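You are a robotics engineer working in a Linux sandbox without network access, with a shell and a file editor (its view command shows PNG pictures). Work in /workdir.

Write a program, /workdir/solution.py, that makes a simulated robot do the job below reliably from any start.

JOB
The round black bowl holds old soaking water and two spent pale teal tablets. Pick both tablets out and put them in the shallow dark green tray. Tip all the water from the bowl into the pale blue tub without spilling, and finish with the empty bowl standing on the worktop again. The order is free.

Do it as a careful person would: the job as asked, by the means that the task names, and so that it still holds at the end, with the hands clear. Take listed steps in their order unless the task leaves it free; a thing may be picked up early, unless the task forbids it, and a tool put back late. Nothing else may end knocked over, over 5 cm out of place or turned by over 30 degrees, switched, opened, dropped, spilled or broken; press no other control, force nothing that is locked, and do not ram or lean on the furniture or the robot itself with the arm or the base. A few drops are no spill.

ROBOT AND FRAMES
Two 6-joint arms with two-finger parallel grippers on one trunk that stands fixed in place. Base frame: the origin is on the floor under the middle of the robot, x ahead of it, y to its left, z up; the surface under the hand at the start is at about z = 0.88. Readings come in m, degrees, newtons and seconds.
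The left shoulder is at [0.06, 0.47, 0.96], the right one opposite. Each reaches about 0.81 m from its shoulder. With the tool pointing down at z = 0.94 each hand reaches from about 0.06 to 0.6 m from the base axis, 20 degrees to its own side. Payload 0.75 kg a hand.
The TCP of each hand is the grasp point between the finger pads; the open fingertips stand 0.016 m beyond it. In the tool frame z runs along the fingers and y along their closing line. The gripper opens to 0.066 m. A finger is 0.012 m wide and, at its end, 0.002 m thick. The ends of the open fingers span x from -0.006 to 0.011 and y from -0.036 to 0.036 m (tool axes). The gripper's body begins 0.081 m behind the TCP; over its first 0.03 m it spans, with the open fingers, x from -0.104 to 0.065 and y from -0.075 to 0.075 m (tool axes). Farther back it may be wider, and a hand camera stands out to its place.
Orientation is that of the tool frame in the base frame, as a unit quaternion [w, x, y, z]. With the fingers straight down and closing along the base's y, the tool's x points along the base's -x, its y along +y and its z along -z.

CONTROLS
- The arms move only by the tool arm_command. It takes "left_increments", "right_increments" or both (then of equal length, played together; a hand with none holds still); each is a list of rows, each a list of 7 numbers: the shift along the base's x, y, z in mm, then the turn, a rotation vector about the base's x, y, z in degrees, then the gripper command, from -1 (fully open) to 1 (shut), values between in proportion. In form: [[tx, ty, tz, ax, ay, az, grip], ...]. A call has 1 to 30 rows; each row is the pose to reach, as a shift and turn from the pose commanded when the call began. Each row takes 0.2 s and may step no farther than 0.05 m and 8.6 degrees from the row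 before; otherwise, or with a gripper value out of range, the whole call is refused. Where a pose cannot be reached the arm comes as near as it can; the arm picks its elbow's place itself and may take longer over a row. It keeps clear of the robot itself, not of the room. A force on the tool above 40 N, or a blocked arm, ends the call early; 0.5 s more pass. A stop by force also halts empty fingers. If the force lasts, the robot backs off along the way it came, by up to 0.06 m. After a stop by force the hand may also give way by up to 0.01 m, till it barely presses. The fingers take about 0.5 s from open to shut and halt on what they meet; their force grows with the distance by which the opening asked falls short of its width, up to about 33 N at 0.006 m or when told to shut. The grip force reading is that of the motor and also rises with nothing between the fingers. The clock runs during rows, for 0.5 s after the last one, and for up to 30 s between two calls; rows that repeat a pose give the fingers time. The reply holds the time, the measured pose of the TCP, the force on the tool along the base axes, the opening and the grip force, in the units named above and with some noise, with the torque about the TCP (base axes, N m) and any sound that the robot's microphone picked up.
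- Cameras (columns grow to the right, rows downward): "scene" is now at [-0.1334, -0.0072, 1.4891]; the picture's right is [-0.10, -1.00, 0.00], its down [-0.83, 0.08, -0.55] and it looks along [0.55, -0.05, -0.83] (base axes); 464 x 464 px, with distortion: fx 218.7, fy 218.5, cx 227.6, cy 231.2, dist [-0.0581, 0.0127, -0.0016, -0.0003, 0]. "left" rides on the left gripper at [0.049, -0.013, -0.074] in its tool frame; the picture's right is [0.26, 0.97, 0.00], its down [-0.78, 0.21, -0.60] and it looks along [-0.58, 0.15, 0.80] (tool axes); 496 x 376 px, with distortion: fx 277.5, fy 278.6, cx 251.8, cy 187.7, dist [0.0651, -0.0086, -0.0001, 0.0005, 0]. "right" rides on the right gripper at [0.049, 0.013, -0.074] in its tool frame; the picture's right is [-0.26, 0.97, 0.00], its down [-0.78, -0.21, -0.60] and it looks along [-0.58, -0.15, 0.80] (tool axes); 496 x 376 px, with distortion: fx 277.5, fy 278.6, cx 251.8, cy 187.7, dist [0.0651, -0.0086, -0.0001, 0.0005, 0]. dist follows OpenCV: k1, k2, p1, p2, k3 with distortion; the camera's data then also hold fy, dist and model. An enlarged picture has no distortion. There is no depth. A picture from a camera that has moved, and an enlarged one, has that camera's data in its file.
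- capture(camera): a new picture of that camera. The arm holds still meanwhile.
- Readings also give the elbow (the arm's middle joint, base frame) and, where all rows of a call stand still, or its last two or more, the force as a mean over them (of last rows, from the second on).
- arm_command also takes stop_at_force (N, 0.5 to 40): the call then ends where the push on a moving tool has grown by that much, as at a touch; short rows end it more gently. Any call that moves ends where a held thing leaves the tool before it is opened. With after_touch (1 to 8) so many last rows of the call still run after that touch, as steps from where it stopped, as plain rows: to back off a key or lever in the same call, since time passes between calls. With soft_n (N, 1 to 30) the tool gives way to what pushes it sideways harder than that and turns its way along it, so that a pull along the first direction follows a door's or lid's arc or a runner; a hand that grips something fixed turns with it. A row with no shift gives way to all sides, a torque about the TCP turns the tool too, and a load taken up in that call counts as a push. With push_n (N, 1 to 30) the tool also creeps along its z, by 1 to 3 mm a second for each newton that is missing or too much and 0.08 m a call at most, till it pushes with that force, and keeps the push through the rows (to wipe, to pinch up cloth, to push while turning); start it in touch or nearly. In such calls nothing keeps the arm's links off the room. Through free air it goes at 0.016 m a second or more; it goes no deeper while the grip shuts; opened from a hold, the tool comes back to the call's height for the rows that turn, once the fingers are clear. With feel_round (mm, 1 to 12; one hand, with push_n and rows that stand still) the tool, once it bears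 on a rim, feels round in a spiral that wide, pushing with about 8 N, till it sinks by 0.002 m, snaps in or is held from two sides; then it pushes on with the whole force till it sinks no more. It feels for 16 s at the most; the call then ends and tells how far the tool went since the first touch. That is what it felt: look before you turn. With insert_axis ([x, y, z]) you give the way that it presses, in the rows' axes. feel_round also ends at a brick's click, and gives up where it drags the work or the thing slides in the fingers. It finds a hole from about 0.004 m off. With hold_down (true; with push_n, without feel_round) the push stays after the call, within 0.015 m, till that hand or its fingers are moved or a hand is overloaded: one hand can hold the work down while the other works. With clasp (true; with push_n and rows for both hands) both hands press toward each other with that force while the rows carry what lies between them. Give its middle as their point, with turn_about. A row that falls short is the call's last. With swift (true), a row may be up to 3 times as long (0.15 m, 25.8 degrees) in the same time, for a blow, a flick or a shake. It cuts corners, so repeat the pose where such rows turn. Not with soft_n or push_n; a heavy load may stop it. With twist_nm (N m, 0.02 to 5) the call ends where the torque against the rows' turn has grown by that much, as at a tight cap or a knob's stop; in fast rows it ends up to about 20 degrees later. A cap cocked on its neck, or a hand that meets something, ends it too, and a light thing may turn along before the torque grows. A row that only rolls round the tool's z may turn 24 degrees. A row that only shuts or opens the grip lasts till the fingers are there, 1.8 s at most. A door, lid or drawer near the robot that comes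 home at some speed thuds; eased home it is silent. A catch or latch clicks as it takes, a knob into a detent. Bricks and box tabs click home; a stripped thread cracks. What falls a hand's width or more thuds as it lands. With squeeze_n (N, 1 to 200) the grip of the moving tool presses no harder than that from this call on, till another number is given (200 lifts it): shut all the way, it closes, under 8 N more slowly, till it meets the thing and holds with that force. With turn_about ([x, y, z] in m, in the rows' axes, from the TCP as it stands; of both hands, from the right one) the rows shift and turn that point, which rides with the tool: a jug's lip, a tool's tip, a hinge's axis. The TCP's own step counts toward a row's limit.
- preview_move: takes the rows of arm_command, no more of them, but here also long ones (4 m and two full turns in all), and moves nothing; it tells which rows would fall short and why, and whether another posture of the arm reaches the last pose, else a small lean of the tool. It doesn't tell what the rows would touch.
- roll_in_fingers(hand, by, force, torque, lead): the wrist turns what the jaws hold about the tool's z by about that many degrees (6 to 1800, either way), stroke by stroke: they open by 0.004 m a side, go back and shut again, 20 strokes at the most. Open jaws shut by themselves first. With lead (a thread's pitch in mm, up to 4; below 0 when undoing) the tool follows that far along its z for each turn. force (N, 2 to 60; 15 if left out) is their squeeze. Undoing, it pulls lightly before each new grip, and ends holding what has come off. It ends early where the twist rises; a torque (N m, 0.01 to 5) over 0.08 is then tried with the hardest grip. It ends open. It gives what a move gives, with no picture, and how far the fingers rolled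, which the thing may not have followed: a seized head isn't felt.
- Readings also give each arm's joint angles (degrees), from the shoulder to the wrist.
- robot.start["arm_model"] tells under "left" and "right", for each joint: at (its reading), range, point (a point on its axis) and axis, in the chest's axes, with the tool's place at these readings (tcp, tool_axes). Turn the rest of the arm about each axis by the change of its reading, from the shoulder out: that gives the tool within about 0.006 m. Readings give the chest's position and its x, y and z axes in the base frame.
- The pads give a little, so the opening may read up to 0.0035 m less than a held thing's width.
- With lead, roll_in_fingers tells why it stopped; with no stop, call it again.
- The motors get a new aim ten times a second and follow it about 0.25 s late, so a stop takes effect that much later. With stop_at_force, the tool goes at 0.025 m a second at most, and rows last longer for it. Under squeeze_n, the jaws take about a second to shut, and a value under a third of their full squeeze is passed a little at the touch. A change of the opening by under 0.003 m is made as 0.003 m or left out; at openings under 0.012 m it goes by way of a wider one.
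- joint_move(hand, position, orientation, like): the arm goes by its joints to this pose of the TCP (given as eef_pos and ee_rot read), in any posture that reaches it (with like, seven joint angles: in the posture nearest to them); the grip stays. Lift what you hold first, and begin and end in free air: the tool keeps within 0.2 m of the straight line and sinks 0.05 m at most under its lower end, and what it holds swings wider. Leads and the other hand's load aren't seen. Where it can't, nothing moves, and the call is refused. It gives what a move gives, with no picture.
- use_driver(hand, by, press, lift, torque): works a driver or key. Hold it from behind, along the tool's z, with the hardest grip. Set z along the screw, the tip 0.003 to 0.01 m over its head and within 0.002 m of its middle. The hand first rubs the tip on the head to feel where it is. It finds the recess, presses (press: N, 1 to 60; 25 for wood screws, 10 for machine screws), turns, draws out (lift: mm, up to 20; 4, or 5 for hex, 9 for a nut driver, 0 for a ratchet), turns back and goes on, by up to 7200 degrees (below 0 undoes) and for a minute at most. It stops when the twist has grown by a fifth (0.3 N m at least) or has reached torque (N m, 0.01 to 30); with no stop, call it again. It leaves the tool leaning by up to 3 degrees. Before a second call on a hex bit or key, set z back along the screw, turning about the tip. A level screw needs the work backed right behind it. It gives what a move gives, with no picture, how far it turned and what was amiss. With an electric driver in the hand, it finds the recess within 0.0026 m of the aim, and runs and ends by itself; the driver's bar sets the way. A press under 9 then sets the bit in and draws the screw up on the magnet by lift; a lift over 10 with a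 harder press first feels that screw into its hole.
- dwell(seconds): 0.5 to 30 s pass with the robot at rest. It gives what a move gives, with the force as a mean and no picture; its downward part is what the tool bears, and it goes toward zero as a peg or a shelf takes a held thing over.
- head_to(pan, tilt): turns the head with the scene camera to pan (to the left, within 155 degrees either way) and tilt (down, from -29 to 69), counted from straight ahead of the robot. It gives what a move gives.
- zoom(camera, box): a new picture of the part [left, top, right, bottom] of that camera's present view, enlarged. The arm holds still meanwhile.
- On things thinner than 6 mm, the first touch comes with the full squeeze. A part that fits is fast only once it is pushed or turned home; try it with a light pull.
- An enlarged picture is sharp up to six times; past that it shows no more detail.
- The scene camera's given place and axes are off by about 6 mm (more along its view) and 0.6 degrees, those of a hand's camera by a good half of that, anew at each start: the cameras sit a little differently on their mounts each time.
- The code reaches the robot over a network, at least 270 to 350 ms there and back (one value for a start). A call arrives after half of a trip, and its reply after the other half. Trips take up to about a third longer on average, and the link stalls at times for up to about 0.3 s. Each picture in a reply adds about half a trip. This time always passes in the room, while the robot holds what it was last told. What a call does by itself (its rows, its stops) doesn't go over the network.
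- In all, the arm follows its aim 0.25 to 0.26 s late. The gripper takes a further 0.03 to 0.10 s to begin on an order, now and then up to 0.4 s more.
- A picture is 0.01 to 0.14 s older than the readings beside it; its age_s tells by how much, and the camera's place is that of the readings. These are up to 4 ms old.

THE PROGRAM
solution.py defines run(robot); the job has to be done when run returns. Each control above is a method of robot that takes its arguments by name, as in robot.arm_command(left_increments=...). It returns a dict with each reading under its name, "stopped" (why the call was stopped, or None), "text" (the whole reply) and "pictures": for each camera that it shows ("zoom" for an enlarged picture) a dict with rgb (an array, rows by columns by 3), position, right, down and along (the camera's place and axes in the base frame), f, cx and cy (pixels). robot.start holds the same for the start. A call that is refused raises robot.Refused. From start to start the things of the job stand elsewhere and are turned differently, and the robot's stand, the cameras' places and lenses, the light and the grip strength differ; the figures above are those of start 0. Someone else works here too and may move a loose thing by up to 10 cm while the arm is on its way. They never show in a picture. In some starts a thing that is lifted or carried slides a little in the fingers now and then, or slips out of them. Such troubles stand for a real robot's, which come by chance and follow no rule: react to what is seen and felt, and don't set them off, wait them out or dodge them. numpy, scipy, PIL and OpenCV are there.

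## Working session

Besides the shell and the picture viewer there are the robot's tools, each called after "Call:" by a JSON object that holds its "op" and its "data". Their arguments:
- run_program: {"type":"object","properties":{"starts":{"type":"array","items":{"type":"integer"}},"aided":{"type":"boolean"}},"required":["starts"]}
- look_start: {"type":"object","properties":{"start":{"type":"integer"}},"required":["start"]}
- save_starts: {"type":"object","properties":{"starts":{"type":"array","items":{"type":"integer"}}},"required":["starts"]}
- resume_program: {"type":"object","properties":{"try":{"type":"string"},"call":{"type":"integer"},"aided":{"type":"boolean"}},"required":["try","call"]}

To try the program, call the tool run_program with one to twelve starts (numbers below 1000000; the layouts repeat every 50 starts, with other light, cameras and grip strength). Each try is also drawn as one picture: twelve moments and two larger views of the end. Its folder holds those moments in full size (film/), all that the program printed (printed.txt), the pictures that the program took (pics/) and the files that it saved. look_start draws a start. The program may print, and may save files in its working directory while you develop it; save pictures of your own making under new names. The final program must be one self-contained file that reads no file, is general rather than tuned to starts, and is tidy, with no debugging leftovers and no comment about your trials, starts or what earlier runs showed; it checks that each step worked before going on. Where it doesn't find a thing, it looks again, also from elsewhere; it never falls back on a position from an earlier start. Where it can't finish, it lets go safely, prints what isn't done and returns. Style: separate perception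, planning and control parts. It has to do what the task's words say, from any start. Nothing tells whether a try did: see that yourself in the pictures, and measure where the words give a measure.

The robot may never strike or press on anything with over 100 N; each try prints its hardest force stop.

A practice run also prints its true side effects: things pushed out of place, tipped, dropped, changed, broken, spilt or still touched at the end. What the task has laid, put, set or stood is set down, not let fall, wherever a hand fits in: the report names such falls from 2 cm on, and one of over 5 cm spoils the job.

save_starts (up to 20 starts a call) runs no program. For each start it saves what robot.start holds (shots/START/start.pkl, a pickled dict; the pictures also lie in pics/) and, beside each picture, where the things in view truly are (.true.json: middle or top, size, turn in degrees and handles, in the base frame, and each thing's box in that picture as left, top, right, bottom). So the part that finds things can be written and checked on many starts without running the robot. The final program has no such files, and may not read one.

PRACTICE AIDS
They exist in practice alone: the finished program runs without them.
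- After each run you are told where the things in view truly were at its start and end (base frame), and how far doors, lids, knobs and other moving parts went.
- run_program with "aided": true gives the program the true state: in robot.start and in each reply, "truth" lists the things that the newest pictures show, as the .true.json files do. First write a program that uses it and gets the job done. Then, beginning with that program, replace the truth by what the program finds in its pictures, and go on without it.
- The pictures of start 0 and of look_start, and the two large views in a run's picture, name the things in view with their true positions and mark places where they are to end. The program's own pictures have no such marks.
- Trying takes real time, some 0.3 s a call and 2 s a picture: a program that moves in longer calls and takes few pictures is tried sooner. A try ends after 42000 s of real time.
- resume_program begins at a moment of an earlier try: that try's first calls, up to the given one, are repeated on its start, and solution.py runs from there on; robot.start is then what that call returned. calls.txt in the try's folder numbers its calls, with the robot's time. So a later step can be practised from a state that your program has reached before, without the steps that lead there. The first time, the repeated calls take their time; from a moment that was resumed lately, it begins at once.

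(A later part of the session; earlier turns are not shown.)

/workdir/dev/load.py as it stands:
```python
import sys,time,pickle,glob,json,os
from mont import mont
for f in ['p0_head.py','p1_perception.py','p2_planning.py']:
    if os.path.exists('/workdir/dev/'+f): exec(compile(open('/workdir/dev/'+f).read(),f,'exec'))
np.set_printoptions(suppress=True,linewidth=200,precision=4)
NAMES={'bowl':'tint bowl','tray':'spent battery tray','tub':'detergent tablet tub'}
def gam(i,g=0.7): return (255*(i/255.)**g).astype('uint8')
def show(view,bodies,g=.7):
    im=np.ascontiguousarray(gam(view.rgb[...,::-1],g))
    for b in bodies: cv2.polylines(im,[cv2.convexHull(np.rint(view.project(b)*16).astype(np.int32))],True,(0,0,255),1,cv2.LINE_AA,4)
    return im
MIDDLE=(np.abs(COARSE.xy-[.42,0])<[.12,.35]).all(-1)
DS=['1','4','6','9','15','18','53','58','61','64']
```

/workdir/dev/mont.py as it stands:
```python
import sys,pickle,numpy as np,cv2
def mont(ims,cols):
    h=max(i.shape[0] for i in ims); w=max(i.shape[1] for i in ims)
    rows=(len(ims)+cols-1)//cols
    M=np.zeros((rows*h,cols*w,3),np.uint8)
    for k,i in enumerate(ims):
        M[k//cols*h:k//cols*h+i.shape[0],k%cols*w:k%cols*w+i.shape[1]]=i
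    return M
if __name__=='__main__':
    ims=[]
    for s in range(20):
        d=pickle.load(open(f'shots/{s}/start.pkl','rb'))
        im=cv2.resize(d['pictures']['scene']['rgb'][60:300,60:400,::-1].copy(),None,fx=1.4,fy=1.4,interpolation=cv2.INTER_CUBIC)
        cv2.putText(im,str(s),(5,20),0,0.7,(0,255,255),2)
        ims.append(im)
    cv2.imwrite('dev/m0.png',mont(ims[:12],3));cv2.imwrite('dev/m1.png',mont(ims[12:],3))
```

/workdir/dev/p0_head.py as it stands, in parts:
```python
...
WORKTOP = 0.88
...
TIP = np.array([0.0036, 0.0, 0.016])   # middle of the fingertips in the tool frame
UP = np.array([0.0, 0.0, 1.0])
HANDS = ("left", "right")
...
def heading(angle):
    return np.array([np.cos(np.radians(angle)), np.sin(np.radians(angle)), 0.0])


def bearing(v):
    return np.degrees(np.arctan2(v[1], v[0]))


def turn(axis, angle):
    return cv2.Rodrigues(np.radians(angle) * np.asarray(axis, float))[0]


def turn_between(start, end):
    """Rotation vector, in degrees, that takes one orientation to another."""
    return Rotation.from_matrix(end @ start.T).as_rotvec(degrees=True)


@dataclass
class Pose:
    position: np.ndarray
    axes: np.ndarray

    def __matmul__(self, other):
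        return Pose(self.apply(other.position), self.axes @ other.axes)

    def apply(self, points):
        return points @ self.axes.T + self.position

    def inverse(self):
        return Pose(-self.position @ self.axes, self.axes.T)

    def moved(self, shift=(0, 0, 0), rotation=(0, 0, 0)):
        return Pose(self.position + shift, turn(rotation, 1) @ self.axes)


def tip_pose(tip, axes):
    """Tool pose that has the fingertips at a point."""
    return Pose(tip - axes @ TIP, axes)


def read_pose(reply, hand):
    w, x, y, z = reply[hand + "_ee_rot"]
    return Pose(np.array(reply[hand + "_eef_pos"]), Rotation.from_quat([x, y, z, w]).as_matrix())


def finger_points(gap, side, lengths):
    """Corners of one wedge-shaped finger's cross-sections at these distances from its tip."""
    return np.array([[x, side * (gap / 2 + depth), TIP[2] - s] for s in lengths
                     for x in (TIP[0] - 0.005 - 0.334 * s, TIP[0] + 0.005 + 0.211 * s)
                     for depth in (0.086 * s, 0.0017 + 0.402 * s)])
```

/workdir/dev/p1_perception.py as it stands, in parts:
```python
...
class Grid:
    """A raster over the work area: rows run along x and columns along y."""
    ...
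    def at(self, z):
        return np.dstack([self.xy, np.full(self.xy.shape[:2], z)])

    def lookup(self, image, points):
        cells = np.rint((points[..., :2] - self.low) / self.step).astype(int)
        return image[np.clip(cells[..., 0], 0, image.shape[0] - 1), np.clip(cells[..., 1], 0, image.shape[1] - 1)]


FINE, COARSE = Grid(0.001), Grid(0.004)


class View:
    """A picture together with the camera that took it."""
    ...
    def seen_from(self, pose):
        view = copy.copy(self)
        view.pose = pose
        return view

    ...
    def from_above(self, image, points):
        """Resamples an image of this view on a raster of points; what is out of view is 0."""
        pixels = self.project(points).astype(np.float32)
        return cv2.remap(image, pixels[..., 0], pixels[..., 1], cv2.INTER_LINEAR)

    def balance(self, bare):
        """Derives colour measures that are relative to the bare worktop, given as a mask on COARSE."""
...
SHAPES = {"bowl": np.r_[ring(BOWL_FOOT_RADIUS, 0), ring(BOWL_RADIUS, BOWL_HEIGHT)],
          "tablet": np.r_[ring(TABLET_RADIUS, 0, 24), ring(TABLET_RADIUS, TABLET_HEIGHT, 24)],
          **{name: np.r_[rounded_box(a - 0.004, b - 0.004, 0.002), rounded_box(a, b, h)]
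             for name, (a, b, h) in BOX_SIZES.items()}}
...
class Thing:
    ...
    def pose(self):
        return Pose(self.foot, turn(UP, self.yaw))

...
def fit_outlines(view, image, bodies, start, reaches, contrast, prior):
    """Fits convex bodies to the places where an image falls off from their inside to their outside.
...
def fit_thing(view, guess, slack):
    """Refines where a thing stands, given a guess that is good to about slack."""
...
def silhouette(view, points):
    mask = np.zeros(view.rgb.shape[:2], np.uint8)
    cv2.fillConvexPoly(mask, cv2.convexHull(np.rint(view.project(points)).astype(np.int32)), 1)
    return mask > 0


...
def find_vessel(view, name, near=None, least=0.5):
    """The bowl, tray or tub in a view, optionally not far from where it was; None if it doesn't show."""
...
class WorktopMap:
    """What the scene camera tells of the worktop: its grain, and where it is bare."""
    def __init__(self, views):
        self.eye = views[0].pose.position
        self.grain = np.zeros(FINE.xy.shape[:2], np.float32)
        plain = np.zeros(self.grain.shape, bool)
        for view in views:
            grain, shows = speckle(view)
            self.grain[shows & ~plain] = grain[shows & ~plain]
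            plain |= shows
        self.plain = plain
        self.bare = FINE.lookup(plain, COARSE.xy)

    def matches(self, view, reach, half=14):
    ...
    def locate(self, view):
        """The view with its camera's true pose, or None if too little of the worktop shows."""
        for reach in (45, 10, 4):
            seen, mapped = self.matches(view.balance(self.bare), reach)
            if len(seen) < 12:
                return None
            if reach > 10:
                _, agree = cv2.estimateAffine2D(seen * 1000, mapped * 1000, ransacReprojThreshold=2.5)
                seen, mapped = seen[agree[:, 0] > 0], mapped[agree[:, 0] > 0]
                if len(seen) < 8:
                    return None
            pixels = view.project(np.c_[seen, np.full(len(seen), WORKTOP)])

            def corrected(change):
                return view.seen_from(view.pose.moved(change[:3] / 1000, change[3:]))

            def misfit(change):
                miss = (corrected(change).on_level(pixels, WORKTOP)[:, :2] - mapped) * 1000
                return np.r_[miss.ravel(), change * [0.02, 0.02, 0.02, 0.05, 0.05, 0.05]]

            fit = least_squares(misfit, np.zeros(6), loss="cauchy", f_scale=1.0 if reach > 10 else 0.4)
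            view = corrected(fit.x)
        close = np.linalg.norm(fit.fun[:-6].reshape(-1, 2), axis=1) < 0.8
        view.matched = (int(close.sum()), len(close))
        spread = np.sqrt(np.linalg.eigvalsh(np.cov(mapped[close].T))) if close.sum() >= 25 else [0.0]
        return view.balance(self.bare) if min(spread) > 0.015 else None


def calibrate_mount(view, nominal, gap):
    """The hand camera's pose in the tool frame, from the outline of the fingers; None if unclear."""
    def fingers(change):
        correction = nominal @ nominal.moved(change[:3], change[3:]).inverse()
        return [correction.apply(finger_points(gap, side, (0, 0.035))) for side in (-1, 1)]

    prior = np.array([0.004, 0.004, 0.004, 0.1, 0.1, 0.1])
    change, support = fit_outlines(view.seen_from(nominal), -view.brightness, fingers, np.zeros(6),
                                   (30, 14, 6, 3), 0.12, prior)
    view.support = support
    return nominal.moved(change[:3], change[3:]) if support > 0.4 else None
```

```bash
cd /workdir/dev; cat > t16.py <<'E'
from load import *
def range_error(view,bowl):
    def body(v): return [Pose(np.array([*v[:2],WORKTOP]),np.eye(3)).apply(SHAPES['bowl']*v[2])]
    return fit_outlines(view,-view.brightness,body,[*bowl.foot[:2],1.0],(6,3,3),0.1,np.array([.02,.02,.1]))
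ims=[]
for f in DS:
    L=pickle.load(open(f'../runs/005_start{f}/log.pkl','rb')); T={t['name']:t for t in L['truth']}
    v=View(L['all']).balance(MIDDLE); w=View(L['wide']).balance(MIDDLE); b0=find_vessel(w,'bowl')
    tiles=[View(p).balance(MIDDLE) for p in L['tiles']]
    o=[range_error(x,b0) for x in (v,tiles[0])]
    s=o[1][0][2]; foot=np.array([*o[1][0][:2],WORKTOP]); eye=foot+(v.pose.position-foot)/s
    out=[]
    for fix in (0,1):
        V=[x.seen_from(Pose(eye,x.pose.axes)) if fix else x for x in tiles+[v]]
        M=WorktopMap(V); ss=[]
        for h,m,p,tr in L['hand'][1::2]:
            W=M.locate(View(p)); r=range_error(W,b0); ss.append('%.3f(%.2f) dz%5.1f'%(r[0][2],r[1],1000*(W.pose.position-View(p).pose.position)[2]))
        out.append(' '.join(ss))
    print(f,['%.3f %.2f'%(a[2],b) for a,b in o],*out,sep=' | ')
    P=M.plain
    free=P|~np.maximum.accumulate(cv2.morphologyEx(P.astype(np.uint8),cv2.MORPH_OPEN,np.ones((25,25),np.uint8))>0,axis=0)
    top=V[2].from_above(V[2].rgb,FINE.at(WORKTOP))[...,::-1].copy(); top[~free]*=np.float32([.6,.6,1.3])
    ims.append(cv2.resize(np.clip(top,0,255).astype('uint8')[::-1,::-1],None,fx=.6,fy=.6,interpolation=cv2.INTER_AREA))
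cv2.imwrite('v.png',mont(ims[:9],3))
E
python t16.py
```

```text
1 | ['1.026 0.99', '1.030 0.99'] | 1.038(0.91) dz  9.5 1.032(0.95) dz 19.0 | 1.008(0.91) dz  2.2 1.003(0.95) dz 12.5
4 | ['0.999 0.98', '1.002 0.98'] | 0.995(0.83) dz -9.2 0.995(0.61) dz  1.2 | 0.993(0.83) dz -9.8 0.993(0.61) dz  0.9
6 | ['0.993 0.98', '0.994 0.64'] | 0.995(0.45) dz  0.6 0.992(0.96) dz -2.0 | 1.000(0.45) dz  2.1 0.998(0.96) dz -0.8
9 | ['0.987 0.98', '0.990 0.98'] | 0.986(0.83) dz  2.3 0.987(0.93) dz -1.9 | 0.996(0.83) dz  4.6 0.996(0.93) dz  0.2
15 | ['0.989 0.98', '0.992 0.99'] | 0.986(0.71) dz -3.9 0.985(0.95) dz -0.7 | 0.994(0.71) dz -1.8 0.993(0.95) dz  1.1
18 | ['1.008 0.96', '1.012 0.97'] | 1.001(0.84) dz -0.3 1.008(0.98) dz  6.2 | 0.989(0.84) dz -3.3 0.995(0.98) dz  3.6
53 | ['0.985 0.97', '0.991 0.96'] | 0.993(0.63) dz-11.2 0.990(0.95) dz -2.9 | 1.003(0.63) dz -9.0 0.999(0.95) dz -1.0
58 | ['0.997 0.98', '1.001 0.96'] | 1.000(0.78) dz -0.8 1.002(0.89) dz  4.6 | 0.999(0.78) dz -1.0 1.000(0.89) dz  4.4
61 | ['1.014 0.98', '1.018 0.97'] | 1.014(0.85) dz  7.2 1.015(0.87) dz  3.1 | 0.997(0.86) dz  2.9 0.997(0.87) dz -0.7
64 | ['1.001 0.98', '1.003 0.98'] | 1.003(0.96) dz  4.8 1.000(0.97) dz  0.6 | 1.000(0.96) dz  4.0 0.997(0.97) dz -0.0
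```

View /workdir/dev/v.png

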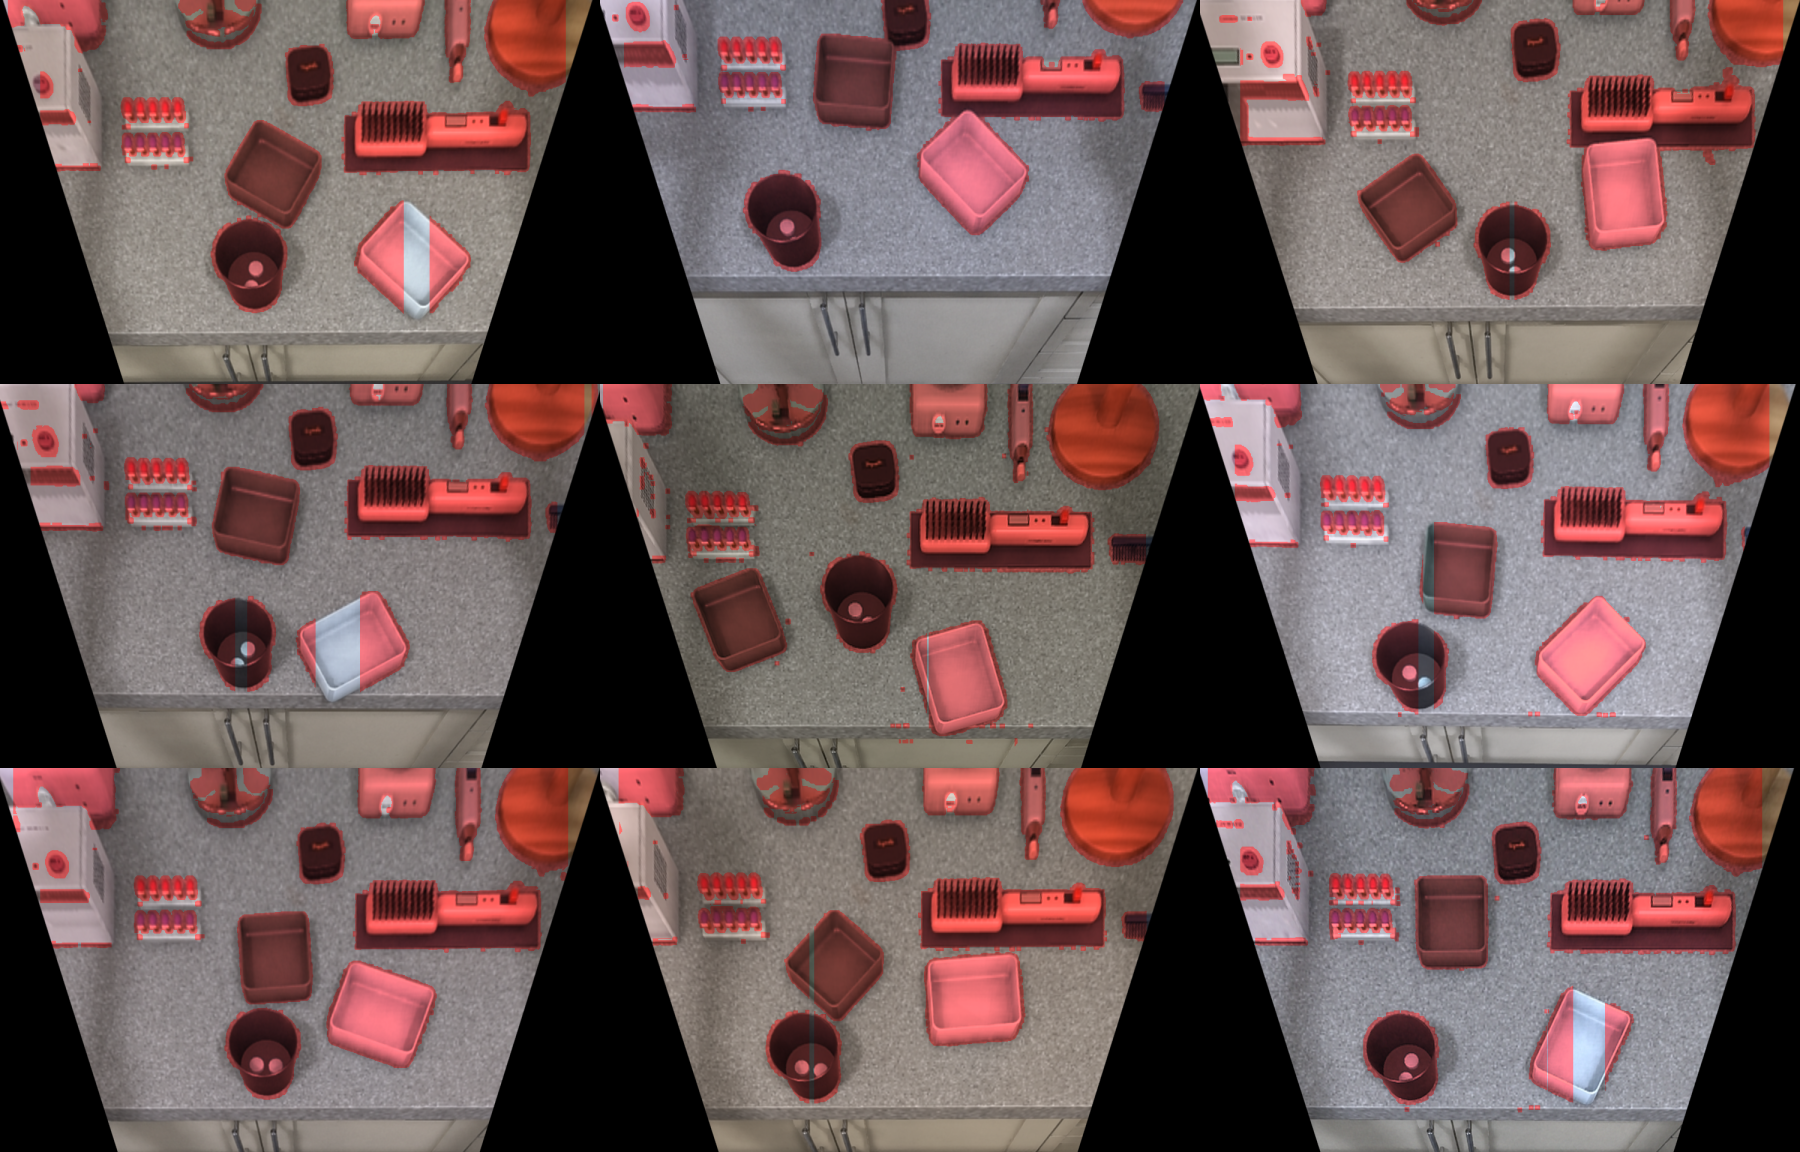

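```bash
cd /workdir/dev; python - <<'E'
import re
s=open('p0_head.py').read()
a=s.index('def turn(axis, angle):'); b=s.index('def read_pose')
s=s[:a]+'''def turn(axis, angle):
    """Rotation matrices about an axis; axis and angle may be arrays."""
    vectors = np.radians(angle)[..., None] * np.asarray(axis, float)
    return Rotation.from_rotvec(vectors.reshape(-1, 3)).as_matrix().reshape(*vectors.shape, 3)


def turn_between(start, end):
    """Rotation vector, in degrees, that takes one orientation to another."""
    return Rotation.from_matrix(end @ start.T).as_rotvec(degrees=True)


def combinations(*choices):
    """One flat array per list of choices, which together run through all combinations."""
    return [values.ravel() for values in np.meshgrid(*choices, indexing="ij")]


@dataclass
class Pose:
    """A position with axes, or a whole array of them."""
    position: np.ndarray
    axes: np.ndarray

    def __matmul__(self, other):
        return Pose(self.position + (self.axes @ other.position[..., None])[..., 0], self.axes @ other.axes)

    def __getitem__(self, index):
        return Pose(self.position[index], self.axes[index])

    def apply(self, points):
        origin = self.position if self.position.ndim == 1 else self.position[..., None, :]
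        return points @ np.swapaxes(self.axes, -1, -2) + origin

    def inverse(self):
        back = np.swapaxes(self.axes, -1, -2)
        return Pose(-(back @ self.position[..., None])[..., 0], back)

    def moved(self, shift=(0, 0, 0), rotation=(0, 0, 0)):
        return Pose(self.position + shift, turn(rotation, 1) @ self.axes)

    def backed(self, distance):
        return Pose(self.position - distance * self.axes[..., 2], self.axes)


def tip_pose(tip, axes):
    """Tool pose that has the fingertips at a point."""
    return Pose(tip - axes @ TIP, axes)


'''+s[b:]
s=s.replace('''    return np.array([np.cos(np.radians(angle)), np.sin(np.radians(angle)), 0.0])''','''    angle = np.radians(angle)
    return np.stack([np.cos(angle), np.sin(angle), np.zeros_like(angle)], -1)''')
s=s.replace('return np.degrees(np.arctan2(v[1], v[0]))','''return np.degrees(np.arctan2(v[..., 1], v[..., 0]))


def wrap(angle):
    return (angle + 180) % 360 - 180''')
s=s.replace('UP = np.array([0.0, 0.0, 1.0])','AHEAD, LEFT, UP = np.eye(3)')
open('p0_head.py','w').write(s)

s=open('p1_perception.py').read()
s=s.replace('''        view.matched = (int(close.sum()), len(close))\n''','')
a=s.index('def calibrate_mount')
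s=s[:a]+'''def calibrate_mount(view, nominal, gap):
    """The hand camera's pose in the tool frame, from the outline of the fingers, and the support for it."""
    def fingers(change):
        correction = nominal @ nominal.moved(change[:3], change[3:]).inverse()
        return [correction.apply(finger_points(gap, side, (0, 0.035))) for side in (-1, 1)]

    prior = np.array([0.004, 0.004, 0.004, 0.1, 0.1, 0.1])
    change, support = fit_outlines(view.seen_from(nominal), -view.brightness, fingers, np.zeros(6),
                                   (30, 14, 6, 3), 0.12, prior)
    return nominal.moved(change[:3], change[3:]), support


def range_error(view, bowl):
    """The shift of a camera, in its own axes, that gives the bowl its known size."""
    def body(values):
        return [SHAPES["bowl"] * values[2] + [*values[:2], WORKTOP]]

    (x, y, scale), support = fit_outlines(view, -view.brightness, body, [*bowl.foot[:2], 1.0], (8, 4, 3), 0.1,
                                          np.array([0.02, 0.02, 0.1]))
    if support < 0.6 or abs(scale - 1) > 0.06:
        return np.zeros(3)
    return (view.pose.position - [x, y, WORKTOP]) @ view.pose.axes * (1 / scale - 1)
'''
s=s.replace('''        self.plain = plain
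        self.bare = FINE.lookup(plain, COARSE.xy)
''','''        energy = cv2.blur(np.abs(self.grain), (17, 17)) / np.maximum(cv2.blur(plain.astype(np.float32), (17, 17)), 0.2)
        speckled = plain & (energy > 0.6 * np.median(energy[plain & COARSE.lookup(MIDDLE, FINE.xy)]))
        patches, _ = ndimage.label(ndimage.binary_opening(FINE.lookup(speckled, COARSE.xy), np.ones((3, 3))))
        self.bare = patches == 1 + np.bincount(patches.ravel(), minlength=2)[1:].argmax()
        self.view = views[-1]

    def clutter_heights(self, vessels):
        """The most that anything but the vessels can stand above the worktop, on COARSE."""
        ground = COARSE.at(WORKTOP)
        behind = sum(silhouette(self.view, vessel.points).astype(np.float32) for vessel in vessels)
        clear = self.bare | ndimage.binary_dilation(self.view.from_above(behind, ground) > 0, iterations=3)
        clear |= ground[..., 0] <= np.percentile(ground[self.bare][:, 0], 10)
        clear = ndimage.binary_closing(np.pad(clear, 2, mode="edge"), np.ones((4, 4)))[2:-2, 2:-2]
        heights, standing = np.zeros(clear.shape), np.ones(clear.shape, bool)
        for height in np.arange(0, 0.1, 0.005):
            sight = ground + height * UP - self.eye
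            standing &= ~COARSE.lookup(clear, self.eye + sight * (WORKTOP - self.eye[2]) / sight[..., 2:])
            heights += 0.005 * standing
        return heights
''')
s=s.replace('FINE, COARSE = Grid(0.001), Grid(0.004)\n','FINE, COARSE = Grid(0.001), Grid(0.004)\nMIDDLE = (np.abs(COARSE.xy - [0.42, 0]) < [0.12, 0.35]).all(-1)     # mostly bare worktop\n')
open('p1_perception.py','w').write(s)
E
cat > t17.py <<'E'
from load import *
ims=[]
for f in DS:
    L=pickle.load(open(f'../runs/005_start{f}/log.pkl','rb')); T={t['name']:t for t in L['truth']}
    v=View(L['all']).balance(MIDDLE); w=View(L['wide']).balance(MIDDLE)
    V=[fit_thing(v,Thing(n,np.array([*T[NAMES[n]]['centre'][:2],WORKTOP]),T[NAMES[n]]['yaw']),.02) for n in NAMES]
    tiles=[View(p).balance(MIDDLE) for p in L['tiles']]
    t0=time.time(); M=WorktopMap(tiles+[v,w]); H=M.clutter_heights(V); print(time.time()-t0)
    top=w.from_above(w.rgb,COARSE.at(WORKTOP))[...,::-1].copy(); top[...,2]+=H*2000; top[M.bare,0]+=60
    ims.append(cv2.resize(np.clip(top,0,255).astype('uint8')[::-1,::-1],None,fx=2,fy=2,interpolation=cv2.INTER_NEAREST))
cv2.imwrite('v.png',mont(ims[:9],3))
E
python t17.py
```

```text
0.3571803569793701
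0.3025233745574951
0.29387760162353516
0.30551862716674805
0.2951240539550781
0.32713770866394043
0.30314016342163086
0.29960179328918457
0.3075275421142578
0.30136632919311523
```

View /workdir/dev/v.png

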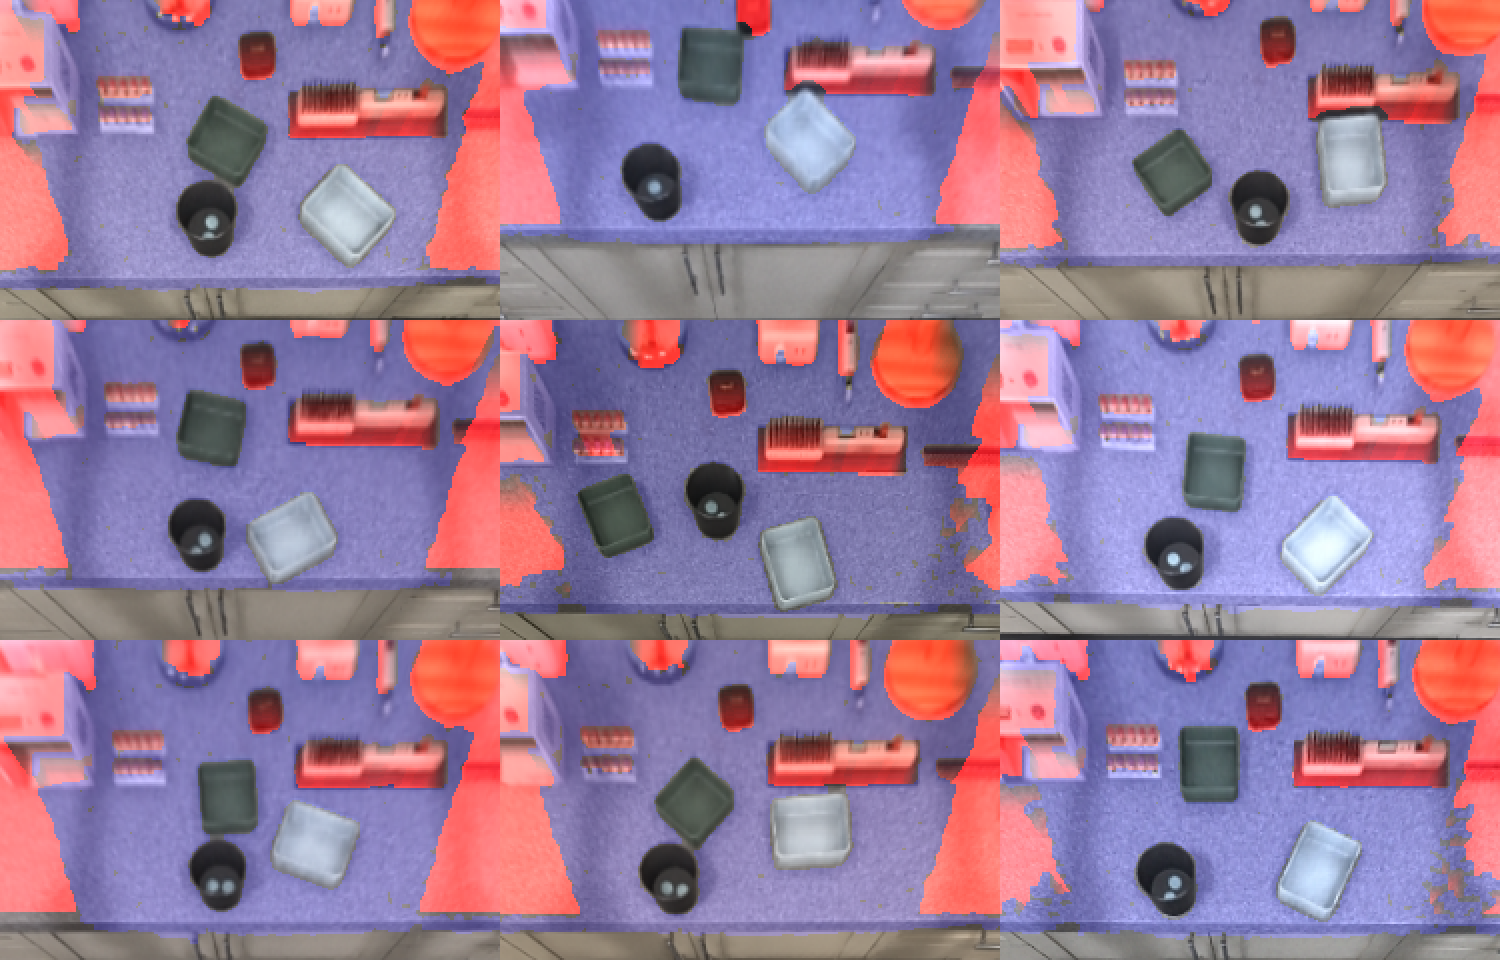

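```bash
cd /workdir/dev; python - <<'E'
s=open('p1_perception.py').read()
a=s.index('        energy = cv2.blur'); b=s.index('        patches, _ =')
s=s[:a]+'''        energy = cv2.cornerMinEigenVal(cv2.GaussianBlur(self.grain, (0, 0), 1.0), 15)
        speckled = plain & (energy > 0.3 * np.median(energy[plain & COARSE.lookup(MIDDLE, FINE.xy)]))
'''+s[b:]
open('p1_perception.py','w').write(s)
E
sed -i 's/tiles+\[v,w\]/tiles/' t17.py; python t17.py >/dev/null
```

```text
(no output)
```

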